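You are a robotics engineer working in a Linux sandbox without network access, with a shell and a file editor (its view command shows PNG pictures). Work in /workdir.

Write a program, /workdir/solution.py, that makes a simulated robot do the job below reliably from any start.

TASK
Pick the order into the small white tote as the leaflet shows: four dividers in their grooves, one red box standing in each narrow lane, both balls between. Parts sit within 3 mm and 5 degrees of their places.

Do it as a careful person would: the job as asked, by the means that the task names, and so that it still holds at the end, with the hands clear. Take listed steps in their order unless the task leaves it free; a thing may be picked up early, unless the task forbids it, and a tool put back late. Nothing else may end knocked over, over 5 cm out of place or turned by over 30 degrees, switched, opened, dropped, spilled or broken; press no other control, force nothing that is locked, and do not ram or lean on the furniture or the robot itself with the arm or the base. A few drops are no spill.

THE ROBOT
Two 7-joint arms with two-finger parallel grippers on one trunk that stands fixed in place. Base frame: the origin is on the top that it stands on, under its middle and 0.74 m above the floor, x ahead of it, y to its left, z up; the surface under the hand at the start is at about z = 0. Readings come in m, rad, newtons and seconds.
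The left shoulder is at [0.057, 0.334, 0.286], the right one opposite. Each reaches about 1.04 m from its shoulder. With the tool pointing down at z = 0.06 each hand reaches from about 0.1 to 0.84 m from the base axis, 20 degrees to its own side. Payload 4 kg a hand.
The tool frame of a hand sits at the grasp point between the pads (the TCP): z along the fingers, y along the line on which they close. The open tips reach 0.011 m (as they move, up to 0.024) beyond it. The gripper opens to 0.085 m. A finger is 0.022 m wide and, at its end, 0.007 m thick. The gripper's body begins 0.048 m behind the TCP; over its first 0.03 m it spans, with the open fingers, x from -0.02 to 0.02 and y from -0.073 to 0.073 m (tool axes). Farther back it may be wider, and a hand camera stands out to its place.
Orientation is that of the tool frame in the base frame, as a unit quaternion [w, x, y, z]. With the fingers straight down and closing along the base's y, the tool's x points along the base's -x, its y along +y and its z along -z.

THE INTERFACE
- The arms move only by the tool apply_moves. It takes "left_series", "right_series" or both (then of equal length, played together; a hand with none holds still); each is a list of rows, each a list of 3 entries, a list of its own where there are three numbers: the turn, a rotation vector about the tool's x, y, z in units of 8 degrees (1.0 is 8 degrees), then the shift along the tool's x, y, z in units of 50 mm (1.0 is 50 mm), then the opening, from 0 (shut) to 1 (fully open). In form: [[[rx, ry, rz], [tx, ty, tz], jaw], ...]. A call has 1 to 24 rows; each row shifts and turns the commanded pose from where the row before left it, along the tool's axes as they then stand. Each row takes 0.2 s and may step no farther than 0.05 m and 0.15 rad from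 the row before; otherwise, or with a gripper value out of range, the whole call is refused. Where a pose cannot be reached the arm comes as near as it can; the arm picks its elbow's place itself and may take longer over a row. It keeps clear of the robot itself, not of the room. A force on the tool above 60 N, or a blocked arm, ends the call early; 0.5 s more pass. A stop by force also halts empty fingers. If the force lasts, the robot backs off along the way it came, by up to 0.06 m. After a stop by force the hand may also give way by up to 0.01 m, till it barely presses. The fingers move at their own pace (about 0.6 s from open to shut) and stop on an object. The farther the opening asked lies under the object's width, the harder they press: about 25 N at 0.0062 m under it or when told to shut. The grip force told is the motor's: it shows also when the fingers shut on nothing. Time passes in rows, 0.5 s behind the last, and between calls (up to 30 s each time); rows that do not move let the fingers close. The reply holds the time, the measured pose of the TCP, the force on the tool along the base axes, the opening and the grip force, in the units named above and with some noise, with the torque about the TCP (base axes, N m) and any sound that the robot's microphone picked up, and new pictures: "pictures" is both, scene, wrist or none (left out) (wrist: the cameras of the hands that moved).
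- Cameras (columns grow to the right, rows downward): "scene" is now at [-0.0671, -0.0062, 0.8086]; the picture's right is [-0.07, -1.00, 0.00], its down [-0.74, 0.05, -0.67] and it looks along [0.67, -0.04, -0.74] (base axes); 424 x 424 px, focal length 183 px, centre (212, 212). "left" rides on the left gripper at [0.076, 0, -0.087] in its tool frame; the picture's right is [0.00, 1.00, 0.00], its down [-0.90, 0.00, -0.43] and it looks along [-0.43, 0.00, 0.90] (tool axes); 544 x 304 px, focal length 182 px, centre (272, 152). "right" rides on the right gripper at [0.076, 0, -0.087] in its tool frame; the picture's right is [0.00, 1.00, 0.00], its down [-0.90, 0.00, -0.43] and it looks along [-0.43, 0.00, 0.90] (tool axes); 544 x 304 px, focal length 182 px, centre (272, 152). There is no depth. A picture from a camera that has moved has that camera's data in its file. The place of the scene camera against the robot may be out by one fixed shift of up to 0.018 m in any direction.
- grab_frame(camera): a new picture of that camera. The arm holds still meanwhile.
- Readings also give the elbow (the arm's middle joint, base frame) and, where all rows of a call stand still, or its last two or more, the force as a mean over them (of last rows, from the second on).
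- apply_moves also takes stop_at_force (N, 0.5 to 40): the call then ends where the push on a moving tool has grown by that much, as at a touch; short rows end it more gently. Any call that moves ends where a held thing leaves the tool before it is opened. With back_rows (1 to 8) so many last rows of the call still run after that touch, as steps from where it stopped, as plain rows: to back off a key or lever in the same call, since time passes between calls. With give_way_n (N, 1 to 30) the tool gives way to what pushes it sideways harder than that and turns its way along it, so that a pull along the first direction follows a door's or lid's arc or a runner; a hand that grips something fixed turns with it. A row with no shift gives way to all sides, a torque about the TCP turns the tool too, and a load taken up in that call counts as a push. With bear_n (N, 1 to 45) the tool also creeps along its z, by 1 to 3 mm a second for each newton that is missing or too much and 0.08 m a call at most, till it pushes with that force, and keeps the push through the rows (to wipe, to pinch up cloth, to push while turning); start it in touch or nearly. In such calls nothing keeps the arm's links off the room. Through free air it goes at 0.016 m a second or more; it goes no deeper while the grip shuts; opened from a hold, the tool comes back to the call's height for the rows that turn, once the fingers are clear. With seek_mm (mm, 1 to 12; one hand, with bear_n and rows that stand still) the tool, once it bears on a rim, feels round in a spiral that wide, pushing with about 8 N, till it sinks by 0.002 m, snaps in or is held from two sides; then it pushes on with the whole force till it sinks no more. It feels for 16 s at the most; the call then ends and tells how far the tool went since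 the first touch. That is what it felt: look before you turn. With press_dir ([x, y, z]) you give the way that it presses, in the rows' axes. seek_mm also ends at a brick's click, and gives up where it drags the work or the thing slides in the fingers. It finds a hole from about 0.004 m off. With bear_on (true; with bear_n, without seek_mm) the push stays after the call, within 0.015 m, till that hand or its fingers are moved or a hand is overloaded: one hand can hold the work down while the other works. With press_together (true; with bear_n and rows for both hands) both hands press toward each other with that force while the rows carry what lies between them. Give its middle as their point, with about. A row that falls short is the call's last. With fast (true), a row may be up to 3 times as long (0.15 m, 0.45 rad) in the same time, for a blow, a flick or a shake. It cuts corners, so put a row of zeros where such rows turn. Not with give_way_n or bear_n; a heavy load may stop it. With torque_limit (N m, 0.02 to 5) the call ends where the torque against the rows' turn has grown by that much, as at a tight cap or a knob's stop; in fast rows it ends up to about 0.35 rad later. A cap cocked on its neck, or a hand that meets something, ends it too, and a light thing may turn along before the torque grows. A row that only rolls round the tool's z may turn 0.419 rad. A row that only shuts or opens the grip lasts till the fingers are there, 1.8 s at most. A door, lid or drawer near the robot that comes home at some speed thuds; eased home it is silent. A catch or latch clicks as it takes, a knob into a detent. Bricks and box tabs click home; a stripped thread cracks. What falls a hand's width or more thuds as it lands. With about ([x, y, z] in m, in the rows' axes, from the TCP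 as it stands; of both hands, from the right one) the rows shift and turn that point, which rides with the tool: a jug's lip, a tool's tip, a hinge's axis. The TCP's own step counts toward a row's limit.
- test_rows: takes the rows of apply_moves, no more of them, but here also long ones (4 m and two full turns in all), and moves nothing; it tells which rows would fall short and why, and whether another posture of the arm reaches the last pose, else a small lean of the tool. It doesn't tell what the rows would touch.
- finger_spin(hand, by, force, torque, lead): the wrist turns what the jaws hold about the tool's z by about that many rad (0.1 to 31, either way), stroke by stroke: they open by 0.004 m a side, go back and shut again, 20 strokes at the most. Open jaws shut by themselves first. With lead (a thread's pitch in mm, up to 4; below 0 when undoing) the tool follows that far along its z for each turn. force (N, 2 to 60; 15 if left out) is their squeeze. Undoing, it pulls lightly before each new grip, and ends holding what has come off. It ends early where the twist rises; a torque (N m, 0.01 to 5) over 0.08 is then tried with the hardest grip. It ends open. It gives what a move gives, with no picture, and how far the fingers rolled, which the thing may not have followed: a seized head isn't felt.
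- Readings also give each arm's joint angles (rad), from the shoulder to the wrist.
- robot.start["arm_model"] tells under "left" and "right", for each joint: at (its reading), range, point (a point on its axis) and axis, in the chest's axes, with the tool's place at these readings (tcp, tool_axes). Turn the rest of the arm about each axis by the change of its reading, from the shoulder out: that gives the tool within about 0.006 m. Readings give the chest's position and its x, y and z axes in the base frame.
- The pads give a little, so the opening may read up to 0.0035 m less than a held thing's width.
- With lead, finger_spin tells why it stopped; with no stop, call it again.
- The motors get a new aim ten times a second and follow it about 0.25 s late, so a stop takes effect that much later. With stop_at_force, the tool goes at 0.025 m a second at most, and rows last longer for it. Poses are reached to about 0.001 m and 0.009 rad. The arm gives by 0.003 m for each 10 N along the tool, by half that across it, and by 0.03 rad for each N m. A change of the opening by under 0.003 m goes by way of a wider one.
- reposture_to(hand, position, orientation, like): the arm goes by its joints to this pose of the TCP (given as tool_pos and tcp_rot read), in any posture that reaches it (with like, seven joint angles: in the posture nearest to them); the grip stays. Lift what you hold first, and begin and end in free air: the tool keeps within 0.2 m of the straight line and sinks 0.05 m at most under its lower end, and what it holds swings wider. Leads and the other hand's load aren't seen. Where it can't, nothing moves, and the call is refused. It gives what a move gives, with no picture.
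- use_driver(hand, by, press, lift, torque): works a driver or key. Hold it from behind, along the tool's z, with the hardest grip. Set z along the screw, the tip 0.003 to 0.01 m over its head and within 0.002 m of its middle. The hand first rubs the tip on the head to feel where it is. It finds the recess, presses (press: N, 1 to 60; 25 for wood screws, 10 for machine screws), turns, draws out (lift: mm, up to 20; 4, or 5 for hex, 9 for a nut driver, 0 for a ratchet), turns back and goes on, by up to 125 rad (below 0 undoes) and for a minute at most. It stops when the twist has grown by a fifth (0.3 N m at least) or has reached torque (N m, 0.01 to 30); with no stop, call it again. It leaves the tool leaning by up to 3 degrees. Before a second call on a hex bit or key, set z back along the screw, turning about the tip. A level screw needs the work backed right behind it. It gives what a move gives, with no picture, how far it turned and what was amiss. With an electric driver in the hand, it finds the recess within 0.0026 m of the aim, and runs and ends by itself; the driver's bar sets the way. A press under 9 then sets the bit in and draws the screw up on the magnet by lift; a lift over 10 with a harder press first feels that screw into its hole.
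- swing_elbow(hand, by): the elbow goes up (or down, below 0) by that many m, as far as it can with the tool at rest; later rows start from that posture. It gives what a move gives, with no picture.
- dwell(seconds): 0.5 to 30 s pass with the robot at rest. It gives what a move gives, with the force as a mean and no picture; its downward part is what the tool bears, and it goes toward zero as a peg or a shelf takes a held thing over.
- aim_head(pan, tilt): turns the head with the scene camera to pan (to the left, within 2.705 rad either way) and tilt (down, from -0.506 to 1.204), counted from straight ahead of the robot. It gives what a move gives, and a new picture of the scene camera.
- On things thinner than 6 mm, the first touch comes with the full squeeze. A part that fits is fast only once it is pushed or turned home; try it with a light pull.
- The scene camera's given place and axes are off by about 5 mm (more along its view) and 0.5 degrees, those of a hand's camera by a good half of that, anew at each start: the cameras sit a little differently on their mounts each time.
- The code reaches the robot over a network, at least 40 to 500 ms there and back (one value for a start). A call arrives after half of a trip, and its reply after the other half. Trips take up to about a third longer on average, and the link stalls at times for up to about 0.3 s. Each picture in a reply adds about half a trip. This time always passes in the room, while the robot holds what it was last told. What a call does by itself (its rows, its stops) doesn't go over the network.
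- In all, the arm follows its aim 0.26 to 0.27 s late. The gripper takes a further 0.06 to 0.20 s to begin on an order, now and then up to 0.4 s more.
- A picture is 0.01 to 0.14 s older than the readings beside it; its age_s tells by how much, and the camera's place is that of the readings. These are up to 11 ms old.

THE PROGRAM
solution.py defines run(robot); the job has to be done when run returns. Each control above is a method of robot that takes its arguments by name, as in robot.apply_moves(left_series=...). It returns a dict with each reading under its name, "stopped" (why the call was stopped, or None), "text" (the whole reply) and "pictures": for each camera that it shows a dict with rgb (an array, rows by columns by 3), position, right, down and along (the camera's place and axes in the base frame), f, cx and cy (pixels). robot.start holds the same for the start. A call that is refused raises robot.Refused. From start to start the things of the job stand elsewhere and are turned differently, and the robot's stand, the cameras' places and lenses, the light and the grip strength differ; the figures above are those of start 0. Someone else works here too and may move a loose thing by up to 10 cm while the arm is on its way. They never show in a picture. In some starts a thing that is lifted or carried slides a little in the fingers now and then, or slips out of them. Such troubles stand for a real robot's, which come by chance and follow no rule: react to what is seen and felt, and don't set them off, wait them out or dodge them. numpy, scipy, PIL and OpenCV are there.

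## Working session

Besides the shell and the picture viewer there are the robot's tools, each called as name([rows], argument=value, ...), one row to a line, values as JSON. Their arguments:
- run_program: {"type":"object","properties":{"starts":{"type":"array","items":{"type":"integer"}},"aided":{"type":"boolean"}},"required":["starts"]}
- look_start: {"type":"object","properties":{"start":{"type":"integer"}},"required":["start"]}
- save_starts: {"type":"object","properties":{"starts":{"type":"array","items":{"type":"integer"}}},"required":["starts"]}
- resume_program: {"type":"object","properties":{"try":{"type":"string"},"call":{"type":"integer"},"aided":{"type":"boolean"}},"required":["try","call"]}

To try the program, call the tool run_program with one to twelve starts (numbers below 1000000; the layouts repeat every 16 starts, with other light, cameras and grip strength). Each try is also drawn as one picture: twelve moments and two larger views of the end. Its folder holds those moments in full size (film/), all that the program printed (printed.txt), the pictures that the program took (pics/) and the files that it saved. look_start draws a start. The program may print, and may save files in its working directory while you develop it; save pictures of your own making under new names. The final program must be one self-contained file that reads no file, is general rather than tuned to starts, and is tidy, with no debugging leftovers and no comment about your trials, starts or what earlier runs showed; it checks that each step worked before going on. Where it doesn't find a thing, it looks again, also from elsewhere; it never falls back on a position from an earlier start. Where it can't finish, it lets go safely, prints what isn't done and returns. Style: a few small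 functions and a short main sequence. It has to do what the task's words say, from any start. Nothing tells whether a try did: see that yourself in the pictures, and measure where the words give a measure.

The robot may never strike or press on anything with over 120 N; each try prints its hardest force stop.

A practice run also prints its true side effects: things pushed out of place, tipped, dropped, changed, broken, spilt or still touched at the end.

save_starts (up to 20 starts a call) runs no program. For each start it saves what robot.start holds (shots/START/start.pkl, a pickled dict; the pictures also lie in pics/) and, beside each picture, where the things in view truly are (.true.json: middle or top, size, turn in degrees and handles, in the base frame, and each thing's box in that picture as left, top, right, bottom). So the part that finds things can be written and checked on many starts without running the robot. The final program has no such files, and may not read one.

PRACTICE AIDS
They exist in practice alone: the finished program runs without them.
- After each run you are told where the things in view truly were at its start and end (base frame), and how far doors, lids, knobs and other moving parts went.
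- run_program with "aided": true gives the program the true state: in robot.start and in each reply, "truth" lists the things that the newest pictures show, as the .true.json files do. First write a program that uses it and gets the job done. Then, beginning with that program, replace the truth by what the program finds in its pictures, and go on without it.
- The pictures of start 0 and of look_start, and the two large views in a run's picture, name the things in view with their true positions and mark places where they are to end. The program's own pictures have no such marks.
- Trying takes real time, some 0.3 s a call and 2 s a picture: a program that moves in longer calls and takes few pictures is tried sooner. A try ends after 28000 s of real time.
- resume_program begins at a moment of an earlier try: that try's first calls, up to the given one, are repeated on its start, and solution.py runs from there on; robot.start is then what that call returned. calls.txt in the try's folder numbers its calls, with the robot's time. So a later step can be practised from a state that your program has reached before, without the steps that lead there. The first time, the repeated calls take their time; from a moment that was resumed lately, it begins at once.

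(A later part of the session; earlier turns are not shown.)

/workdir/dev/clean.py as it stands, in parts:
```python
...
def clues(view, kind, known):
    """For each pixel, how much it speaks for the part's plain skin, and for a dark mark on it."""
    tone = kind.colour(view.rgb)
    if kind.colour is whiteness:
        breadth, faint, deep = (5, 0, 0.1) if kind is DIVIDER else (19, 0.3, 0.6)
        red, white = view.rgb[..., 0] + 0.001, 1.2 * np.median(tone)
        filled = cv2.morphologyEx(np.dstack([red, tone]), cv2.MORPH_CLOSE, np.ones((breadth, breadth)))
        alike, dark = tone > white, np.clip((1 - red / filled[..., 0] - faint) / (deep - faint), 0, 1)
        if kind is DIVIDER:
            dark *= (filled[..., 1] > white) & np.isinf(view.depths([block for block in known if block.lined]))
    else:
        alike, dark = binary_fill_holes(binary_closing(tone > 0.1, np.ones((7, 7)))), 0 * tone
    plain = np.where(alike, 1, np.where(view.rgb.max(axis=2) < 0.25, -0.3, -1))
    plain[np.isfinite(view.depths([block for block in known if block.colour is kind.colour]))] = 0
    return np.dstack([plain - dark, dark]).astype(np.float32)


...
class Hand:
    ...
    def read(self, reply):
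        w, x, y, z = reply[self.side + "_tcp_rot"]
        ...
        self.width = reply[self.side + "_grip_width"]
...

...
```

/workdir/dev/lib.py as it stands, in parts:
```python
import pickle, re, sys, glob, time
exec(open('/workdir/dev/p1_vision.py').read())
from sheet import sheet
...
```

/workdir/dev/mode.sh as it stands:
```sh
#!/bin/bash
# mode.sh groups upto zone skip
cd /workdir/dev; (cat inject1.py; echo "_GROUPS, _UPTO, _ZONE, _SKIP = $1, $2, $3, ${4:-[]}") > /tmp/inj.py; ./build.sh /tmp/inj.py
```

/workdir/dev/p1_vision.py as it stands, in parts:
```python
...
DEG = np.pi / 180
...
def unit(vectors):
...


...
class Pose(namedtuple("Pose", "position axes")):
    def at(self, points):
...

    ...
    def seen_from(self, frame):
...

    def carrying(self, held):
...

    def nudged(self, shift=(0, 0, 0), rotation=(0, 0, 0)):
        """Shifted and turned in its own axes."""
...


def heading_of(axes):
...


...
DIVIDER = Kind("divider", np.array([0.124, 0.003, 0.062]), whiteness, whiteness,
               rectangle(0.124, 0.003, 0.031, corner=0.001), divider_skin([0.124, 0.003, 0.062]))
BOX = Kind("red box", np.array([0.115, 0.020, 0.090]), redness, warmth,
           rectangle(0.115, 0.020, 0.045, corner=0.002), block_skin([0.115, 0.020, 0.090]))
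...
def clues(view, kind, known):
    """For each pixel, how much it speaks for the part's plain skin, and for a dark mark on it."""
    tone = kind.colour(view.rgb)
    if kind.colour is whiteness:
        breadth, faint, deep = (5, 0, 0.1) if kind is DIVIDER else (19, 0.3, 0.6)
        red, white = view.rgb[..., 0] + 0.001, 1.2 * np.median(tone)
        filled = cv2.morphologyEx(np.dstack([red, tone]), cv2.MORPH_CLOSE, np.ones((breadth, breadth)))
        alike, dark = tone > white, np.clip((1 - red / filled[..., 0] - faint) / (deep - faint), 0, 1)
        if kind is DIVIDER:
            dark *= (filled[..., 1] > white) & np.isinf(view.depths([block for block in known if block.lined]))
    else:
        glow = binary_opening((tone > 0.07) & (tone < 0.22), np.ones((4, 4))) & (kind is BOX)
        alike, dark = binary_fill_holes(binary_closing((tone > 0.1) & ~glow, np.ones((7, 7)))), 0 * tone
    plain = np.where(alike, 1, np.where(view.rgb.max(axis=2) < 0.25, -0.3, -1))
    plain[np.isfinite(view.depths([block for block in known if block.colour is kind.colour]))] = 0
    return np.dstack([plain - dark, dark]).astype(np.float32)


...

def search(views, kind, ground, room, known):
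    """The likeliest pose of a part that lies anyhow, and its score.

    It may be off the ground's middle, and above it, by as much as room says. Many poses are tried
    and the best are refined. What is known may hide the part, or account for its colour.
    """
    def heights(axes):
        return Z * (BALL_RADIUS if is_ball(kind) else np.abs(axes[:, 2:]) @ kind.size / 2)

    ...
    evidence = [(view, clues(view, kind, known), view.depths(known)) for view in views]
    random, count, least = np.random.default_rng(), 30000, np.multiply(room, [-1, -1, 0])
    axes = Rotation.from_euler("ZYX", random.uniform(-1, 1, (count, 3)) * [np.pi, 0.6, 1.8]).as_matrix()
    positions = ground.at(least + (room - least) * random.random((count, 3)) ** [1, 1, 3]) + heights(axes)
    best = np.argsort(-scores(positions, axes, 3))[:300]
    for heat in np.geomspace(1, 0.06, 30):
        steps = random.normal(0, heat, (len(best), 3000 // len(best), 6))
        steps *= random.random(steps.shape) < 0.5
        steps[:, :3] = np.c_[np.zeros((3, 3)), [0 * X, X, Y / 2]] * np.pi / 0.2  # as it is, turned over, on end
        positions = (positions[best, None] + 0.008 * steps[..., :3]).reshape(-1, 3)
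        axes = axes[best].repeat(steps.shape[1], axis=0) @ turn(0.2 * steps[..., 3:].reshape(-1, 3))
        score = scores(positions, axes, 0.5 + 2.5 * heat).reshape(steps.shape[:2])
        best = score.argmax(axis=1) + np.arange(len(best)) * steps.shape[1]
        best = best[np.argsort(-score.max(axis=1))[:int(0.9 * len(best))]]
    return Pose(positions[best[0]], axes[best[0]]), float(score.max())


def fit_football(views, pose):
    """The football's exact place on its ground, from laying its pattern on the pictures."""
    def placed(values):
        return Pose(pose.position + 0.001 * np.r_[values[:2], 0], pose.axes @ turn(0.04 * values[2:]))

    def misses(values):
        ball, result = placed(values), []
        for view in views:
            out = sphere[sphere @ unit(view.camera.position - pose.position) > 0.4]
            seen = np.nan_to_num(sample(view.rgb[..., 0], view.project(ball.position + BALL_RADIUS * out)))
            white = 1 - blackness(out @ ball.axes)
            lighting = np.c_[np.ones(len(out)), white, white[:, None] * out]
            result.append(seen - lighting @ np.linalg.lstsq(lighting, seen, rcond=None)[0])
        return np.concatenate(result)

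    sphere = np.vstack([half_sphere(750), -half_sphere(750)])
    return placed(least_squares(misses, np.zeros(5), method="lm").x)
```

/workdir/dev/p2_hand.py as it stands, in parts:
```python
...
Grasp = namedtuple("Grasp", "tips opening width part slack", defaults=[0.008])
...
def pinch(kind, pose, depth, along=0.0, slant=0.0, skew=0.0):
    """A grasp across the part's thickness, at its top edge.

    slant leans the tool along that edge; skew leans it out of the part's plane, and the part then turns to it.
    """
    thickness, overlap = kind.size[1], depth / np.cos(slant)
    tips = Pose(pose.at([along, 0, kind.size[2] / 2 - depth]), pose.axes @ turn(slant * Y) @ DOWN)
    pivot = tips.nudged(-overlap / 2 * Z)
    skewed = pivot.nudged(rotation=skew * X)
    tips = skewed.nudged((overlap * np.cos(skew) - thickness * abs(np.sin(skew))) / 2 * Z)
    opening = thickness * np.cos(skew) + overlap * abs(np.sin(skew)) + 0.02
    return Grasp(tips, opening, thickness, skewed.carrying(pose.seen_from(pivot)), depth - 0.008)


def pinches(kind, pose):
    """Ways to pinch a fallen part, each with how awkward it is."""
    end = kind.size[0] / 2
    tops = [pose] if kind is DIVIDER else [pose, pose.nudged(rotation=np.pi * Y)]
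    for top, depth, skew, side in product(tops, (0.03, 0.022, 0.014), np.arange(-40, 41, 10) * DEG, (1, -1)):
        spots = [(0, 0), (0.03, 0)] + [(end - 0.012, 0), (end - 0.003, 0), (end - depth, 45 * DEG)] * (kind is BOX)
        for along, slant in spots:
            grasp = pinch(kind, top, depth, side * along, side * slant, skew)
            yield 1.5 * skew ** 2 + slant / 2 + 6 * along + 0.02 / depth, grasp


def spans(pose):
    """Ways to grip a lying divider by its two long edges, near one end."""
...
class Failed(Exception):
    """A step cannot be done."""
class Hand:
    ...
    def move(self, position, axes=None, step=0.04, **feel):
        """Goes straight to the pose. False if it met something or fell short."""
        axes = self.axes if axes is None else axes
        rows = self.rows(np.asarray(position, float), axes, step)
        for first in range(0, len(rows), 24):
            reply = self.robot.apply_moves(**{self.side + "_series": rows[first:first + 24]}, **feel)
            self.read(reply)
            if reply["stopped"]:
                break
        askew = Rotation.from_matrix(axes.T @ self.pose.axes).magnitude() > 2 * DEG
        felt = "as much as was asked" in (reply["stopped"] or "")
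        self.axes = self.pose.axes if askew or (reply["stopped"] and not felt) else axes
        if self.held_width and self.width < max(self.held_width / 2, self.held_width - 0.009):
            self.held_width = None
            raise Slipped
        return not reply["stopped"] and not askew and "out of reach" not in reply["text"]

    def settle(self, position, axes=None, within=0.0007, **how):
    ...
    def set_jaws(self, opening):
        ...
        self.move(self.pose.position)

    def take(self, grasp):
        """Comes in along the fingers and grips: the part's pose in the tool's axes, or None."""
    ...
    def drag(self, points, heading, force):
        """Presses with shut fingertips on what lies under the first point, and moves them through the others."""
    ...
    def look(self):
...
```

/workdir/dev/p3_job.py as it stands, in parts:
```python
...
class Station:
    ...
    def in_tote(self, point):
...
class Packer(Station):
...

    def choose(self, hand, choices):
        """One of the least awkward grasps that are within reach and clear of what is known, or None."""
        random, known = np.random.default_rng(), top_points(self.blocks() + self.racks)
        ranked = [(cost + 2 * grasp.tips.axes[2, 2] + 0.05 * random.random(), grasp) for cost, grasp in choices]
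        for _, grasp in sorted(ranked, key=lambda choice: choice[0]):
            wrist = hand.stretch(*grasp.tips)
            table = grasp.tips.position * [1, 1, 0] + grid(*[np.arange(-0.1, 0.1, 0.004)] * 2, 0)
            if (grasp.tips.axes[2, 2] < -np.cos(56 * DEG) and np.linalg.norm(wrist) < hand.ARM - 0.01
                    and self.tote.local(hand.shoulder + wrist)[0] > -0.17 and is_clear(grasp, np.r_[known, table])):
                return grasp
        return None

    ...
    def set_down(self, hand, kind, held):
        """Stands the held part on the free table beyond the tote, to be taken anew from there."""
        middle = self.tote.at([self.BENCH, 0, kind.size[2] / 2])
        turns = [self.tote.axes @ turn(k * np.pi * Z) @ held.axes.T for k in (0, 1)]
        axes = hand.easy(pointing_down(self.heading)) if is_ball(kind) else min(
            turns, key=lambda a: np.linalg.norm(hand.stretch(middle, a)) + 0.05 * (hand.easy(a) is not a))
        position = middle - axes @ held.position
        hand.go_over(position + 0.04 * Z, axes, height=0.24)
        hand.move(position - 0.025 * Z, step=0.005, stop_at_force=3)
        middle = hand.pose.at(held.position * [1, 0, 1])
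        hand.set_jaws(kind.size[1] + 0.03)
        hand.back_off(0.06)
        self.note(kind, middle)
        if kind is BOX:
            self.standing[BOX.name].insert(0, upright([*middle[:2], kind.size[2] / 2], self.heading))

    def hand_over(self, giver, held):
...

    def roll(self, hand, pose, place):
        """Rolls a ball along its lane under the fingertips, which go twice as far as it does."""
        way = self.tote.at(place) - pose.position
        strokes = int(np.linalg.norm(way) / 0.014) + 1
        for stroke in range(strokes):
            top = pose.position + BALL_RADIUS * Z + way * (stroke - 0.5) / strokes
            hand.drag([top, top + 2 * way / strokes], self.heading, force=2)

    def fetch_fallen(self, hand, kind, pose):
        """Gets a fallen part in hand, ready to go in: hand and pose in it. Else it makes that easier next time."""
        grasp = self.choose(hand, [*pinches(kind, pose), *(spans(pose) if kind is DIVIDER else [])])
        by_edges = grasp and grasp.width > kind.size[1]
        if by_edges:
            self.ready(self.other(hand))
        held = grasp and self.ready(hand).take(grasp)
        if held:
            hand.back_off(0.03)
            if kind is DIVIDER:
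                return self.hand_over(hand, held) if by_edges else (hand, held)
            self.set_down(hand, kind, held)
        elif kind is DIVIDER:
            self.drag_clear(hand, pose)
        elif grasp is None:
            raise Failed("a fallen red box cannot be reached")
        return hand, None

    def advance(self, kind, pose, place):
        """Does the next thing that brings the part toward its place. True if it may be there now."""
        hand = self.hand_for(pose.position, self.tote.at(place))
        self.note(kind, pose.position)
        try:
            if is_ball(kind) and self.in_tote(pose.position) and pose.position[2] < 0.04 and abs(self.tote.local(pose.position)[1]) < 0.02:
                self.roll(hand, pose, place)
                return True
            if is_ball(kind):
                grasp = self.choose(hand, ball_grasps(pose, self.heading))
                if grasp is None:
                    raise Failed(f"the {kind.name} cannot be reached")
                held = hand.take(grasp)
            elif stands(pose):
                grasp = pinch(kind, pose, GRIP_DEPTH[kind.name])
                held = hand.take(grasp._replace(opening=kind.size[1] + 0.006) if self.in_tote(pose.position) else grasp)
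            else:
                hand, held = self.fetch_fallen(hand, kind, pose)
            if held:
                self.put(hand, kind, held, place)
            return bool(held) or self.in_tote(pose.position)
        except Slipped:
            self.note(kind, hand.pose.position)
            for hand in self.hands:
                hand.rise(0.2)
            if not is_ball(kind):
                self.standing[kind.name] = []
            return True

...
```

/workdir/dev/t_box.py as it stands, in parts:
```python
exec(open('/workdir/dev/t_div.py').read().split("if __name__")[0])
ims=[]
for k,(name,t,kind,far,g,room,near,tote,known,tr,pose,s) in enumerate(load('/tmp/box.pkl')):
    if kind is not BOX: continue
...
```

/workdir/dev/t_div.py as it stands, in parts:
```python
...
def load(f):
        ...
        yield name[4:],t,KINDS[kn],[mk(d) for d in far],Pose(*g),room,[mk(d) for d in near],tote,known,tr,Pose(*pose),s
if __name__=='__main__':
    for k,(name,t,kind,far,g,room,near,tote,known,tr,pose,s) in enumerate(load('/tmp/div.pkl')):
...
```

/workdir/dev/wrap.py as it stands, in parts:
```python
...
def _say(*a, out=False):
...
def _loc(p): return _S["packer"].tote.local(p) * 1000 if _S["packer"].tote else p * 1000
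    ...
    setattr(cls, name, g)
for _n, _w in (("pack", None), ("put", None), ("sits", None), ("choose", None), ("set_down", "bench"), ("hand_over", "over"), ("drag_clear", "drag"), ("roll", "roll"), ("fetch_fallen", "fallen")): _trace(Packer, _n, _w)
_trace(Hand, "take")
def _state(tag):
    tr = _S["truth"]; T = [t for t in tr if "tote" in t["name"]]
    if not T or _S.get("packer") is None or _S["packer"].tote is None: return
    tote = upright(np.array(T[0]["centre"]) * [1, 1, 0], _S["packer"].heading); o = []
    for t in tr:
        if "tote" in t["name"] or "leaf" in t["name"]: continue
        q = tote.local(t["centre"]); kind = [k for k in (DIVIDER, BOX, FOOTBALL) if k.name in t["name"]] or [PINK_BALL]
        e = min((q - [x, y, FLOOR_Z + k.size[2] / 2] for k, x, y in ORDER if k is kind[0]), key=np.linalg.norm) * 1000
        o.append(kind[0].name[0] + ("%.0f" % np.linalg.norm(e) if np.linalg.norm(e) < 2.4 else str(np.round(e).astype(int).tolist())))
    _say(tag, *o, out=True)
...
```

View /tmp/s.png

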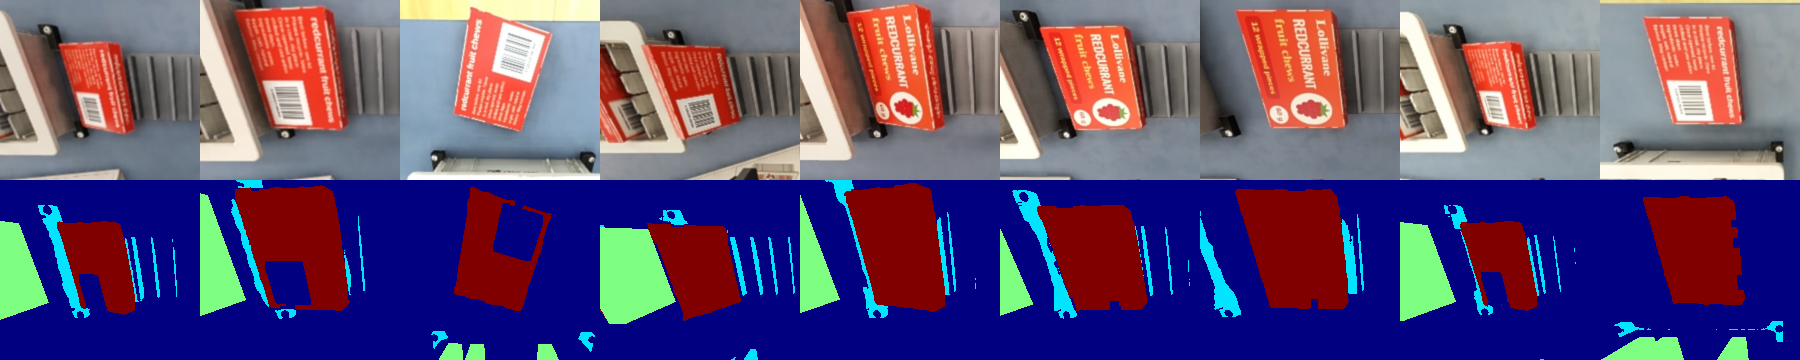

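```bash
cd /workdir/dev; python - <<'E'
s=open('p1_vision.py').read()
s=s.replace("""        glow = binary_opening((tone > 0.07) & (tone < 0.22), np.ones((4, 4))) & (kind is BOX)
        alike, dark = binary_fill_holes(binary_closing((tone > 0.1) & ~glow, np.ones((7, 7)))), 0 * tone
""","""        alike, dark = binary_fill_holes(binary_closing(tone > 0.1, np.ones((7, 7)))), 0 * tone
        if kind is BOX:  # its glow on the tote's wall is only faintly red
            alike = binary_fill_holes(alike & ~binary_opening((0.07 < tone) & (tone < 0.22), np.ones((5, 5))))
""")
open('p1_vision.py','w').write(s)
E
python t_box.py
```

```text
0 start40 479.2 true [  -2. -176.   27.] 23 | 0.35 err [ 21. -49.  65.] tilt 73 long.x 0.40 | 0.87 err [0. 2. 1.] tilt 20 long.x 1.00
1 start40 664.5 true [  -2. -162.   30.] 7 | 0.81 err [-1. -0. -1.] tilt 7 long.x 1.00 | 0.92 err [ 1.  0. -0.] tilt 11 long.x 1.00
2 start40 834.0 true [184.  16.  10.] 0 | 0.86 err [-0.  1.  1.] tilt 0 long.x 0.96 | 0.83 err [-0.  2.  1.] tilt 1 long.x 0.97
3 start41 540.5 true [   3. -151.   44.] 60 | 0.23 err [  8. -70.  57.] tilt 78 long.x 0.15 | 0.69 err [ 8. 11. 26.] tilt 48 long.x 0.02
4 start43 484.3 true [   0. -169.   26.] 22 | 0.58 err [-1.  2.  5.] tilt 17 long.x 0.99 | 0.92 err [-1.  1.  2.] tilt 18 long.x 1.00
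7 start45 787.3 true [   2. -198.   34.] 0 | 0.67 err [  8. -25.  42.] tilt 80 long.x 0.11 | 1.03 err [1. 0. 2.] tilt 5 long.x 1.00
8 start45 896.2 true [   1. -242.   34.] 0 | 0.81 err [ 0.  9. 11.] tilt 9 long.x 0.99 | 1.05 err [ 0. -1.  2.] tilt 1 long.x 1.00
9 start47 525.4 true [   0. -168.   26.] 22 | 0.33 err [ 17. -54.  71.] tilt 80 long.x 0.30 | 0.90 err [-1. -2. -0.] tilt 17 long.x 1.00
10 start47 601.9 true [171. -21.  10.] 0 | 0.80 err [ 1. -1.  2.] tilt 3 long.x 1.00 | 0.76 err [ 0. -1.  3.] tilt 2 long.x 1.00
```

```bash
cd /workdir/dev; cat > t_box2.py <<'E'
import sys
src=open('/workdir/dev/t_div.py').read().split("if __name__")[0]
exec(src)
code=open('/workdir/dev/p1_vision.py').read(); a=code.index('def search'); b=code.index('def fit_football'); code=code[a:b]
if sys.argv[1]=='noturn': code=code.replace("[0 * X, X, Y / 2]","[0 * X, X, 0 * X]")
exec(code)
for k,(name,t,kind,far,g,room,near,tote,known,tr,pose,s) in enumerate(load('/tmp/box.pkl')):
    if k not in (3,4,7,9): continue
    out=[]
    for rep in range(6):
        p,sc=search(near,kind,Pose(np.r_[tr['centre'][:2],0]+np.r_[np.random.uniform(-.04,.04,2),0],tote.axes),(0.06,0.06,0.03),known)
        out.append('%.2f/%.0f'%(sc,np.linalg.norm(p.position-tr['centre'])*1000))
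    print(sys.argv[1],k,*out,flush=True)
E
export OMP_NUM_THREADS=1; python t_box2.py noturn > /tmp/a.txt & python t_box2.py turn > /tmp/b.txt; wait; cat /tmp/a.txt /tmp/b.txt
```

```text
noturn 3 0.68/19 0.74/4 0.74/4 0.74/4 0.69/19 0.68/19
noturn 4 0.92/2 0.92/2 0.92/2 0.92/2 0.92/2 0.92/2
noturn 7 1.03/2 1.03/3 1.03/2 1.03/3 1.03/3 1.03/2
noturn 9 0.90/3 0.90/2 0.90/2 0.90/2 0.90/2 0.90/2
turn 3 0.74/3 0.74/4 0.74/3 0.68/20 0.74/4 0.74/4
turn 4 0.92/2 0.92/2 0.92/2 0.92/2 0.92/2 0.92/2
turn 7 1.03/3 1.03/3 1.03/3 1.03/2 1.03/3 1.03/3
turn 9 0.90/2 0.90/2 0.90/2 0.90/2 0.90/2 0.90/2
```

```bash
cd /workdir/dev; python - <<'E'
s=open('p2_hand.py').read()
s=s.replace("""    tips = skewed.nudged((overlap * np.cos(skew) - thickness * abs(np.sin(skew))) / 2 * Z)
    opening = thickness * np.cos(skew) + overlap * abs(np.sin(skew)) + 0.02
    return Grasp(tips, opening, thickness, skewed.carrying(pose.seen_from(pivot)), depth - 0.008)
""","""    beyond = (overlap * np.cos(skew) - thickness * abs(np.sin(skew))) / 2
    opening = thickness * np.cos(skew) + overlap * abs(np.sin(skew)) + 0.02
    part = skewed.carrying(pose.seen_from(pivot))
    return Grasp(skewed.nudged(beyond * Z), opening, thickness, part, overlap / 2 + beyond - 0.008)
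""")
s=s.replace("""product(tops, (0.03, 0.022, 0.014), np.arange""","""product(tops, (0.036, 0.029, 0.022, 0.016), np.arange""")
s=s.replace("""            yield 1.5 * skew ** 2 + slant / 2 + 6 * along + 0.02 / depth, grasp
""","""            if grasp.slack > 0:
                yield 1.5 * skew ** 2 + slant / 2 + 6 * along + 0.025 / (grasp.slack + 0.008), grasp
""")
s=s.replace("""        felt = "as much as was asked" in (reply["stopped"] or "")
        self.axes = self.pose.axes if askew or (reply["stopped"] and not felt) else axes
""","""        stop = reply["stopped"] or ""
        self.axes = self.pose.axes if askew or (stop and "as much as was asked" not in stop) else axes
""")
s=s.replace("""        return not reply["stopped"] and not askew and "out of reach" not in reply["text"]
""","""        if "left the tool" in stop:
            return self.move(position, axes, step, **feel)
        return not stop and not askew and "out of reach" not in reply["text"]
""")
open('p2_hand.py','w').write(s)
s=open('p3_job.py').read()
s=s.replace('''    def choose(self, hand, choices):''','''    def choose(self, hand, choices, variety=0.05):''')
s=s.replace("+ 0.05 * random.random(), grasp)","+ variety * random.random(), grasp)")
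s=s.replace("""            if (grasp.tips.axes[2, 2] < -np.cos(56 * DEG) and np.linalg.norm(wrist) < hand.ARM - 0.01
""","""            if (grasp.tips.axes[2, 2] < -np.cos(56 * DEG) and np.linalg.norm(wrist) < hand.ARM - 0.01
                    and unit(wrist) @ grasp.tips.axes[:, 2] > -0.5
""")
s=s.replace("""        middle = hand.pose.at(held.position * [1, 0, 1])
        hand.set_jaws(kind.size[1] + 0.03)
""","""        middle = hand.pose.at(held.position * [1, 0, 1])
        if kind is BOX:  # a grip farther down sets it plumb
            hand.set_jaws(kind.size[1] + 0.006)
            hand.move(hand.pose.position - 0.018 * Z, step=0.005, stop_at_force=4)
            hand.set_jaws(kind.size[1] - 0.012)
        hand.set_jaws(kind.size[1] + 0.03)
""")
s=s.replace('''    def roll(self''','''    def push_upright(self, hand, pose):
        """Pushes a leaning box from behind its top edge until it stands over its foot."""
        lean = BOX.size[2] * pose.axes[:, 2] * [1, 1, 0]
        behind = pose.at(BOX.size[2] / 2 * Z) + 0.023 * unit(lean)
        hand.drag([behind, behind - lean], heading_of(pose.axes) + np.pi / 2, force=2)

    def roll(self''')
s=s.replace("*(spans(pose) if kind is DIVIDER else [])])","*(spans(pose) if kind is DIVIDER else [])], variety=0.3)")
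s=s.replace("""        elif grasp is None:
            raise Failed("a fallen""","""        elif pose.axes[2, 2] > np.cos(55 * DEG):
            self.push_upright(hand, pose)
        elif grasp is None:
            raise Failed("a fallen""")
s=s.replace("""                held = hand.take(grasp._replace(opening=kind.size[1] + 0.006) if self.in_tote(pose.position) else grasp)
""","""                held = None if self.in_tote(pose.position) else hand.take(grasp)
                held = held or hand.take(grasp._replace(opening=kind.size[1] + 0.006))
""")
open('p3_job.py','w').write(s)
s=open('wrap.py').read()
s=s.replace('("roll", "roll"),','("roll", "roll"), ("push_upright", "push"),')
s=s.replace("def _state(tag):","""_sj = Hand.set_jaws
def _lsj(s, opening):
    import sys
    if sys._getframe(1).f_code.co_name == "set_down":
        s.look(); c = [t for t in _S["truth"] if "box" in t["name"] and abs(_loc(t["centre"])[0] - 170) < 70]
        _say("   HELD", [(_loc(t["centre"]), t["tilt"], t["yaw"]) for t in c])
    return _sj(s, opening)
Hand.set_jaws = _lsj
def _state(tag):""")
open('wrap.py','w').write(s)
E
./mode.sh "[(4,8)]" 8 "(0.13,0.3)" "[0,1,2,3]"
```

```text
981 clean.py
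```

run_program(starts=[40,41,43,44,45,47], aided=true)

```text
start 40: the program ran to its end; ended at 430 s after 283 calls; force stops 0; side effects: none; picture: runs/022_start40/film.png
truly, at the start (base frame, m): short divider middle [0.44, 0.209, 0.036], turned 90.0 degrees; short divider middle [0.44, 0.251, 0.036], turned 90.0 degrees; short divider middle [0.44, 0.299, 0.036], turned 90.0 degrees; short divider middle [0.44, 0.341, 0.036], turned 90.0 degrees; small red box middle [0.475, -0.372, 0.05], turned -180.0 degrees; small red box middle [0.475, -0.317, 0.05], turned -180.0 degrees; small red box middle [0.475, -0.262, 0.05], turned -180.0 degrees; small red box middle [0.475, -0.207, 0.05], turned -180.0 degrees; toy football middle [0.595, 0.22, 0.029], turned 100.0 degrees; toy ball middle [0.595, 0.31, 0.029], turned 100.0 degrees; small order tote middle [0.475, 0.0, 0.038], turned 90.0 degrees; leaflet middle [0.208, 0.033, 0.133], turned 97.0 degrees
truly, at the end (base frame, m): short divider middle [0.44, 0.209, 0.036], turned 90.0 degrees; short divider middle [0.44, 0.251, 0.036], turned 90.0 degrees; short divider middle [0.44, 0.299, 0.036], turned 90.0 degrees; short divider middle [0.44, 0.341, 0.036], turned 90.0 degrees; small red box middle [0.474, 0.053, 0.05], turned -180.0 degrees; small red box middle [0.475, -0.05, 0.05], turned -179.0 degrees; small red box middle [0.476, -0.269, 0.034], turned 180.0 degrees; small red box middle [0.474, 0.089, 0.05], turned -180.0 degrees; toy football middle [0.595, 0.22, 0.029], turned 100.0 degrees; toy ball middle [0.595, 0.31, 0.029], turned 100.0 degrees
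 421.1 EV off[0, 3, 0] R DROP-220 SLIP(put) miss R R fallen miss fallen FAILED( box cannot be reached) elbow 0.55
 426.1 END d[-33, 138, 0] d[-33, 180, 0] d[-32, 228, 0] d[-32, 270, 0] r1 r2 r[-1, -182, -16] r1 f[93, 218, -1] p[152, 308, -1]

start 41: the program ran to its end; ended at 510 s after 258 calls; force stops 0; side effects: none; picture: runs/022_start41/film.png
truly, at the start (base frame, m): short divider middle [0.44, 0.309, 0.036], turned 90.0 degrees; short divider middle [0.44, 0.351, 0.036], turned 90.0 degrees; short divider middle [0.44, 0.399, 0.036], turned 90.0 degrees; short divider middle [0.44, 0.441, 0.036], turned 90.0 degrees; small red box middle [0.475, -0.273, 0.05], turned 180.0 degrees; small red box middle [0.475, -0.218, 0.05], turned 180.0 degrees; small red box middle [0.475, -0.163, 0.05], turned 180.0 degrees; small red box middle [0.475, -0.108, 0.05], turned 180.0 degrees; toy football middle [0.595, 0.32, 0.029], turned 100.0 degrees; toy ball middle [0.595, 0.41, 0.029], turned 100.0 degrees; leaflet middle [0.215, -0.021, 0.133], turned 108.0 degrees; small order tote middle [0.475, 0.1, 0.038], turned 90.0 degrees
truly, at the end (base frame, m): short divider middle [0.44, 0.309, 0.036], turned 90.0 degrees; short divider middle [0.44, 0.351, 0.036], turned 90.0 degrees; short divider middle [0.44, 0.399, 0.036], turned 90.0 degrees; short divider middle [0.44, 0.441, 0.036], turned 90.0 degrees; small red box middle [0.475, -0.238, 0.034], turned -180.0 degrees; small red box middle [0.476, 0.048, 0.05], turned 180.0 degrees; small red box middle [0.475, 0.153, 0.05], turned 180.0 degrees; small red box middle [0.476, 0.189, 0.05], turned 180.0 degrees; toy football middle [0.595, 0.32, 0.029], turned 100.0 degrees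; toy ball middle [0.595, 0.41, 0.029], turned 100.0 degrees
 500.9 EV tool SLIP(put) DROP-163 SLIP(put) R R R tool SLIP(put) fallen FAILED( box cannot be reached) elbow 0.52
 505.9 END d[-35, 139, 0] d[-35, 181, 0] d[-35, 229, 0] d[-35, 271, 0] r[0, -250, -16] r1 r1 r2 f[91, 220, -1] p[149, 310, -1]

start 43: the program ran to its end; ended at 910 s after 611 calls; force stops 0; side effects: none; picture: runs/022_start43/film.png
truly, at the start (base frame, m): short divider middle [0.44, 0.209, 0.036], turned 90.0 degrees; short divider middle [0.44, 0.251, 0.036], turned 90.0 degrees; short divider middle [0.44, 0.299, 0.036], turned 90.0 degrees; short divider middle [0.44, 0.341, 0.036], turned 90.0 degrees; small red box middle [0.475, -0.372, 0.05], turned -180.0 degrees; small red box middle [0.475, -0.317, 0.05], turned -180.0 degrees; small red box middle [0.475, -0.262, 0.05], turned -180.0 degrees; small red box middle [0.475, -0.207, 0.05], turned -180.0 degrees; toy football middle [0.595, 0.22, 0.029], turned 100.0 degrees; toy ball middle [0.595, 0.31, 0.029], turned 100.0 degrees; small order tote middle [0.475, 0.0, 0.038], turned 90.0 degrees; leaflet middle [0.212, 0.048, 0.133], turned 85.0 degrees
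truly, at the end (base frame, m): short divider middle [0.44, 0.209, 0.036], turned 90.0 degrees; short divider middle [0.44, 0.251, 0.036], turned 90.0 degrees; short divider middle [0.44, 0.299, 0.036], turned 90.0 degrees; short divider middle [0.44, 0.341, 0.036], turned 90.0 degrees; small red box middle [0.476, -0.053, 0.05], turned 180.0 degrees; small red box middle [0.456, -0.165, 0.025], turned -178.0 degrees; small red box middle [0.475, 0.052, 0.05], turned -180.0 degrees; small red box middle [0.474, 0.088, 0.05], turned -180.0 degrees; toy football middle [0.595, 0.22, 0.029], turned 100.0 degrees; toy ball middle [0.595, 0.31, 0.029], turned 100.0 degrees
 902.3 EV R R DROP-149 SLIP(put) off[5, 2, 0] off[-4, 1, 0] R fallen miss fallen miss fallen miss fallen miss fallen miss fallen miss fallen miss fallen miss fallen miss fallen miss FAILED(me to sit at its place) elbow 0.37
 906.5 END d[-34, 139, 0] d[-34, 181, 0] d[-34, 229, 0] d[-33, 271, 0] r1 r[-20, -77, -25] r1 r1 f[92, 219, -1] p[150, 309, -1]

start 44: the program ran to its end; ended at 387 s after 265 calls; force stops 0; side effects: none; picture: runs/022_start44/film.png
truly, at the start (base frame, m): short divider middle [0.44, 0.209, 0.036], turned 90.0 degrees; short divider middle [0.44, 0.251, 0.036], turned 90.0 degrees; short divider middle [0.44, 0.299, 0.036], turned 90.0 degrees; short divider middle [0.44, 0.341, 0.036], turned 90.0 degrees; small red box middle [0.475, -0.373, 0.05], turned 180.0 degrees; small red box middle [0.475, -0.318, 0.05], turned 180.0 degrees; small red box middle [0.475, -0.263, 0.05], turned 180.0 degrees; small red box middle [0.475, -0.208, 0.05], turned 180.0 degrees; toy football middle [0.595, 0.22, 0.029], turned 100.0 degrees; toy ball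 middle [0.595, 0.31, 0.029], turned 100.0 degrees; small order tote middle [0.475, 0.0, 0.038], turned 90.0 degrees; leaflet middle [0.202, -0.014, 0.133], turned 79.0 degrees
truly, at the end (base frame, m): short divider middle [0.44, 0.209, 0.036], turned 90.0 degrees; short divider middle [0.44, 0.251, 0.036], turned 90.0 degrees; short divider middle [0.44, 0.299, 0.036], turned 90.0 degrees; short divider middle [0.44, 0.341, 0.036], turned 90.0 degrees; small red box middle [0.475, -0.052, 0.05], turned 180.0 degrees; small red box middle [0.475, 0.052, 0.05], turned -180.0 degrees; small red box middle [0.474, -0.088, 0.05], turned 180.0 degrees; small red box middle [0.475, 0.087, 0.05], turned 180.0 degrees; toy football middle [0.595, 0.22, 0.029], turned 100.0 degrees; toy ball middle [0.595, 0.31, 0.029], turned 100.0 degrees
 379.3 EV tool SLIP(put) R DROP-262 SLIP(put) miss miss miss R R R elbow 0.56
 383.6 END d[-35, 139, 0] d[-35, 181, 0] d[-35, 229, 0] d[-35, 271, 0] r1 r1 r1 r1 f[91, 220, -1] p[149, 310, -1]

start 45: the program ran to its end; ended at 400 s after 227 calls; force stops 0; side effects: none; picture: runs/022_start45/film.png
truly, at the start (base frame, m): short divider middle [0.44, 0.109, 0.036], turned 90.0 degrees; short divider middle [0.44, 0.151, 0.036], turned 90.0 degrees; short divider middle [0.44, 0.199, 0.036], turned 90.0 degrees; short divider middle [0.44, 0.241, 0.036], turned 90.0 degrees; small red box middle [0.475, -0.472, 0.05], turned -180.0 degrees; small red box middle [0.475, -0.417, 0.05], turned -180.0 degrees; small red box middle [0.475, -0.362, 0.05], turned -180.0 degrees; small red box middle [0.475, -0.307, 0.05], turned -180.0 degrees; toy football middle [0.595, 0.12, 0.029], turned 100.0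 degrees; toy ball middle [0.595, 0.21, 0.029], turned 100.0 degrees; small order tote middle [0.475, -0.1, 0.038], turned 90.0 degrees; leaflet middle [0.224, 0.022, 0.133], turned 89.0 degrees
truly, at the end (base frame, m): short divider middle [0.44, 0.109, 0.036], turned 90.0 degrees; short divider middle [0.44, 0.151, 0.036], turned 90.0 degrees; short divider middle [0.44, 0.199, 0.036], turned 90.0 degrees; short divider middle [0.44, 0.241, 0.036], turned 90.0 degrees; small red box middle [0.475, -0.187, 0.05], turned -180.0 degrees; small red box middle [0.475, -0.152, 0.05], turned 180.0 degrees; small red box middle [0.475, -0.012, 0.05], turned -180.0 degrees; small red box middle [0.475, -0.048, 0.05], turned -180.0 degrees; toy football middle [0.595, 0.12, 0.029], turned 100.0 degrees; toy ball middle [0.595, 0.21, 0.029], turned 100.0 degrees
 390.6 EV DROP-193 SLIP(put) miss miss miss R tool SLIP(put) R R R elbow 0.57
 395.5 END d[-35, 139, 0] d[-35, 181, 0] d[-35, 229, 0] d[-35, 271, 0] r1 r1 r1 r1 f[91, 220, -1] p[149, 310, -1]

start 47: the program ran to its end; ended at 903 s after 558 calls; force stops 0; side effects: none; picture: runs/022_start47/film.png
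truly, at the start (base frame, m): short divider middle [0.44, 0.109, 0.036], turned 90.0 degrees; short divider middle [0.44, 0.151, 0.036], turned 90.0 degrees; short divider middle [0.44, 0.199, 0.036], turned 90.0 degrees; short divider middle [0.44, 0.241, 0.036], turned 90.0 degrees; small red box middle [0.475, -0.473, 0.05], turned 180.0 degrees; small red box middle [0.475, -0.418, 0.05], turned 180.0 degrees; small red box middle [0.475, -0.363, 0.05], turned 180.0 degrees; small red box middle [0.475, -0.308, 0.05], turned 180.0 degrees; toy football middle [0.595, 0.12, 0.029], turned 100.0 degrees; toy ball middle [0.595, 0.21, 0.029], turned 100.0 degrees; leaflet middle [0.208, 0.03, 0.133], turned 80.0 degrees; small order tote middle [0.475, -0.1, 0.038], turned 90.0 degrees
truly, at the end (base frame, m): short divider middle [0.44, 0.109, 0.036], turned 90.0 degrees; short divider middle [0.44, 0.151, 0.036], turned 90.0 degrees; short divider middle [0.44, 0.199, 0.036], turned 90.0 degrees; short divider middle [0.44, 0.241, 0.036], turned 90.0 degrees; small red box middle [0.476, -0.154, 0.05], turned 180.0 degrees; small red box middle [0.471, -0.38, 0.034], turned 171.0 degrees; small red box middle [0.474, -0.048, 0.05], turned 180.0 degrees; small red box middle [0.474, -0.013, 0.05], turned 180.0 degrees; toy football middle [0.595, 0.12, 0.029], turned 100.0 degrees; toy ball middle [0.595, 0.21, 0.029], turned 100.0 degrees
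 896.0 EV R R DROP-256 SLIP(put) R fallen miss fallen miss fallen miss fallen miss fallen miss fallen miss fallen miss fallen miss fallen miss fallen miss FAILED(me to sit at its place) elbow 0.46
 899.6 END d[-35, 139, 0] d[-35, 181, 0] d[-35, 229, 0] d[-35, 271, 0] r2 r[-4, -192, -16] r1 r1 f[91, 220, -1] p[149, 310, -1]
```

```bash
cd /workdir; for r in 47 43 40; do echo == $r; awk '/> fetch_fallen/{n++} n>=1 && n<=3' runs/022_start$r/log.txt | grep -vE "pic|> " | awk '/grasp/{k=0} {k++} k<=9 || /search.*0.06/' | grep -vE " (150|110)\. *\]" | cut -c1-175 | head -24; done
```

```text
== 47
 277.7    grasp (array([ -69.7, -319.3,   28.2]), [0.06, 0.68, -0.73], np.float64(0.058), np.float64(0.02), 'part at', array([-54.5,  -0. ,  19.6]))
 284.4    #186 r [ -78.9 -406.5  165.2] err [0. 0. 0.] w 58.5 j7 0.46 F [-0.3  0.4 -0.9]  
 297.0    #192 r [ -71.2 -335.5   45.6] err [0.3 0.4 0.2] w 58.5 j7 1.10 F [-0.1  0.2  0.6] 4 
 298.3    #193 r [ -70.8 -335.1   45.8] err [-0.8 -0.3  4.7] w 31.2 j7 1.11 F [-1.  -0.8  8.6]  
 341.1 search red box 0.88 at [ -13.1 -299.2   35.1] up [0.11, 0.99, 0.01] err [-0.2 -1.6  1.1] yaw -1.3 tilt 0 room (0.06, 0.06, 0.03) 5s
 341.1    grasp (array([ -70. , -320. ,   29.1]), [0.12, 0.76, -0.63], np.float64(0.054), np.float64(0.02), 'part at', array([-54.5,  -0. ,  25.8]))
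 348.1    #225 r [ -76.6 -409.9  161.8] err [ 0.   0.  -0.1] w 54.0 j7 0.43 F [ 0.1 -0.3  0.3]  
 359.9    #231 r [ -72.8 -338.1   44.1] err [ 0.8  1.3 -0.7] w 54.0 j7 1.06 F [-0.3  0.1  0.7] 4 
 360.8    #232 r [ -72.8 -338.1   44.1] err [ 0.  -1.2  0.5] w 54.0 j7 1.06 F [ 0.3  0.1 -0.1] 4 
 407.2 search red box 0.91 at [ -11.6 -297.6   35.2] up [-0.07, -1.0, 0.07] err [0.3 0.  1.2] yaw 1.9 tilt 0 room (0.06, 0.06, 0.03) 7s
 407.2    grasp (array([ -58.5, -315.9,   31.6]), [0.06, 0.72, -0.69], np.float64(0.058), np.float64(0.02), 'part at', array([-45.5,  -0. ,  19.6]))
 416.1    #267 r [ -78.5 -410.6  164. ] err [ 0.  -0.1  0. ] w 58.2 j7 0.37 F [-0.5  0.4  0.1]  
 428.0    #272 r [ -59.9 -333.    48. ] err [-0.7 -1.2  1.8] w 58.2 j7 0.90 F [ 0.  -0.1  1. ] 4 
 428.9    #273 r [ -59.9 -333.    48. ] err [ 0.4  0.5 -0.6] w 58.2 j7 0.90 F [-0.7  0.5 -0.3] 4 
 429.8    #274 r [ -59.9 -333.    48. ] err [ 0.3 -0.8  0.6] w 58.2 j7 0.90 F [-0.1 -1.3  0.1] 4 
 474.4 search red box 0.94 at [ -13.6 -295.2   33.6] up [0.14, 0.99, 0.04] err [-2.7 -1.5 -0.4] yaw -2.0 tilt 0 room (0.06, 0.06, 0.03) 8s
== 43
 344.9    grasp (array([ -65.9, -188.2,   27.2]), [0.01, 0.63, -0.77], np.float64(0.055), np.float64(0.02), 'part at', array([45.5, -0. , 16.4]))
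 351.6    #247 r [ -85.  -277.8  163.3] err [0.  0.  0.1] w 55.2 j7 -0.15 F [-0.4 -0.1 -0.4]  
 361.8    #253 r [ -66.2 -203.3   45.6] err [-0.1 -0.9 -1. ] w 55.2 j7 1.11 F [0.2 1.1 0.2] 4 
 362.6    #254 r [ -66.2 -203.3   45.6] err [-0.6  0.1  0.5] w 55.2 j7 1.11 F [ 0.2 -0.1  0. ] 4 
 401.9 search red box 0.91 at [ -20.1 -170.1   27.1] up [-0.02, -0.95, 0.32] err [-0.6  0.7  1.1] yaw -0.6 tilt 22 room (0.06, 0.06, 0.03) 7s
 401.9    grasp (array([ -65.8, -184.4,   26.9]), [0.02, 0.78, -0.63], np.float64(0.051), np.float64(0.02), 'part at', array([-45.5,   0. ,  13.5]))
 410.4    #288 r [ -82.9 -279.4  162.1] err [0. 0. 0.] w 51.0 j7 -0.20 F [ 0.   0.1 -0.6]  
 419.4    #291 r [ -66.2 -202.9   41.8] err [-0.8 -0.9  0.5] w 51.0 j7 0.94 F [-0.6 -0.4  0.6] 4 
 420.2    #292 r [ -66.2 -202.9   41.8] err [ 0.3  0.1 -0.4] w 51.0 j7 0.94 F [0.2 0.8 0.6] 4 
 421.9    #293 r [ -65.9 -202.8   41.4] err [-0.3  1.3  2.7] w 26.7 j7 0.95 F [0.5 1.1 7.9]  
 423.6    #294 r [ -66.2 -201.5   44.1] err [-0.3  0.4 -0.3] w 50.6 j7 0.95 F [-0.1  0.2  0. ]  
 425.4    #295 r [ -68.1 -287.   110.1] err [ 1.9 -0.9 -2. ] w 50.6 j7 0.86 F [ 0.3 -0.7 -0.1]  
 458.9 search red box 0.90 at [ -21.2 -170.5   26.5] up [0.02, 0.95, -0.32] err [-1.8  0.2  0.5] yaw -1.3 tilt 22 room (0.06, 0.06, 0.03) 8s
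 458.9    grasp (array([ -66.9, -188.6,   26. ]), [0.03, 0.66, -0.75], np.float64(0.055), np.float64(0.02), 'part at', array([45.5, -0. , 16.4]))
 468.6    #325 r [ -82.6 -279.1  162.7] err [ 0.   0.  -0.1] w 55.9 j7 -0.38 F [ 0.9 -0.4 -0.3]  
 477.6    #329 r [ -67.5 -204.3   43.9] err [0.3 0.3 0.1] w 55.9 j7 0.50 F [ 0.4 -1.  -0.5] 4 
 478.8    #330 r [ -67.2 -204.    44. ] err [-0.1  0.5  2.7] w 31.0 j7 0.51 F [ 0.4 -0.2  7.3]  
 480.4    #331 r [ -67.3 -203.5   46.7] err [-0.2 -0.3 -0.7] w 55.3 j7 0.51 F [-0.4  0.1 -0.1]  
 481.9    #332 r [ -69.6 -262.5  111.3] err [ 0.3 -0.6 -1.9] w 55.3 j7 0.50 F [-0.8  0.4  0.7]  
 516.9 search red box 0.90 at [ -21.  -169.7   27.8] up [-0.02, -0.94, 0.33] err [-1.5  0.1  1.8] yaw -1.1 tilt 22 room (0.06, 0.06, 0.03) 8s
== 40
 351.5    grasp (array([ -57.8, -297. ,   30.7]), [0.03, 0.75, -0.66], np.float64(0.054), np.float64(0.02), 'part at', array([-54.5,   0. ,  25.8]))
 358.6    #243 r [ -67.1 -381.4  162.8] err [0. 0. 0.] w 54.3 j7 0.11 F [-0.5 -0.3  0.3]  
 367.1    TEXT touch
 367.1    #246 r [ -58.7 -314.9   46.3] err [ -1.8 -14.2  13.4] w 54.3 j7 1.05 F [-0.4  0.4  0.9] 4 
 367.9    #247 r [ -60.7 -332.3   62.5] err [ 0.3 -0.5  0.3] w 54.3 j7 1.05 F [-0.2 -0.5 -0.1]  
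 369.6    #248 r [ -63.2 -405.5  127. ] err [ 0.1 -1.1 -0.4] w 54.3 j7 0.98 F [-0.4 -0.5  1.2]  
 411.1 search red box 1.02 at [  -1.4 -270.6   35.2] up [0.01, 1.0, -0.03] err [0.8 1.4 1.2] yaw 0.1 tilt 0 room (0.06, 0.06, 0.03) 7s
 411.1    grasp None
 411.1 FAILED a fallen red box cannot be reached
 419.9    #278 r [ -64.6 -379.9  310. ] err [ 0.5 -1.  -1.1] w 85.4 j7 0.11 F [-0.7  0.  -0.3]  
 421.1    #279 r [ -29.9 -452.7  350. ] err [ 1.2 -1.  -0.7] w 85.4 j7 0.25 F [ 0.  -0.8 -1.1]  
 421.1 EV off[0, 3, 0] R DROP-220 SLIP(put) miss R R fallen miss fallen FAILED( box cannot be reached) elbow 0.55
 425.0    #280 l [-16.   0. 313.] err [-2.1 -0.1  2.2] w 85.3 j7 -0.81 F [ 0.8 -0.5 -0.3]  
 426.1 END d[-33, 138, 0] d[-33, 180, 0] d[-32, 228, 0] d[-32, 270, 0] r1 r2 r[-1, -182, -16] r1 f[93, 218, -1] p[152, 308, -1]
 430.1    #283 l [-21.6 447.2 350. ] err [ 2.7 -0.1 -2.7] w 85.3 j7 0.28 F [0.3 0.1 0.4]  
```

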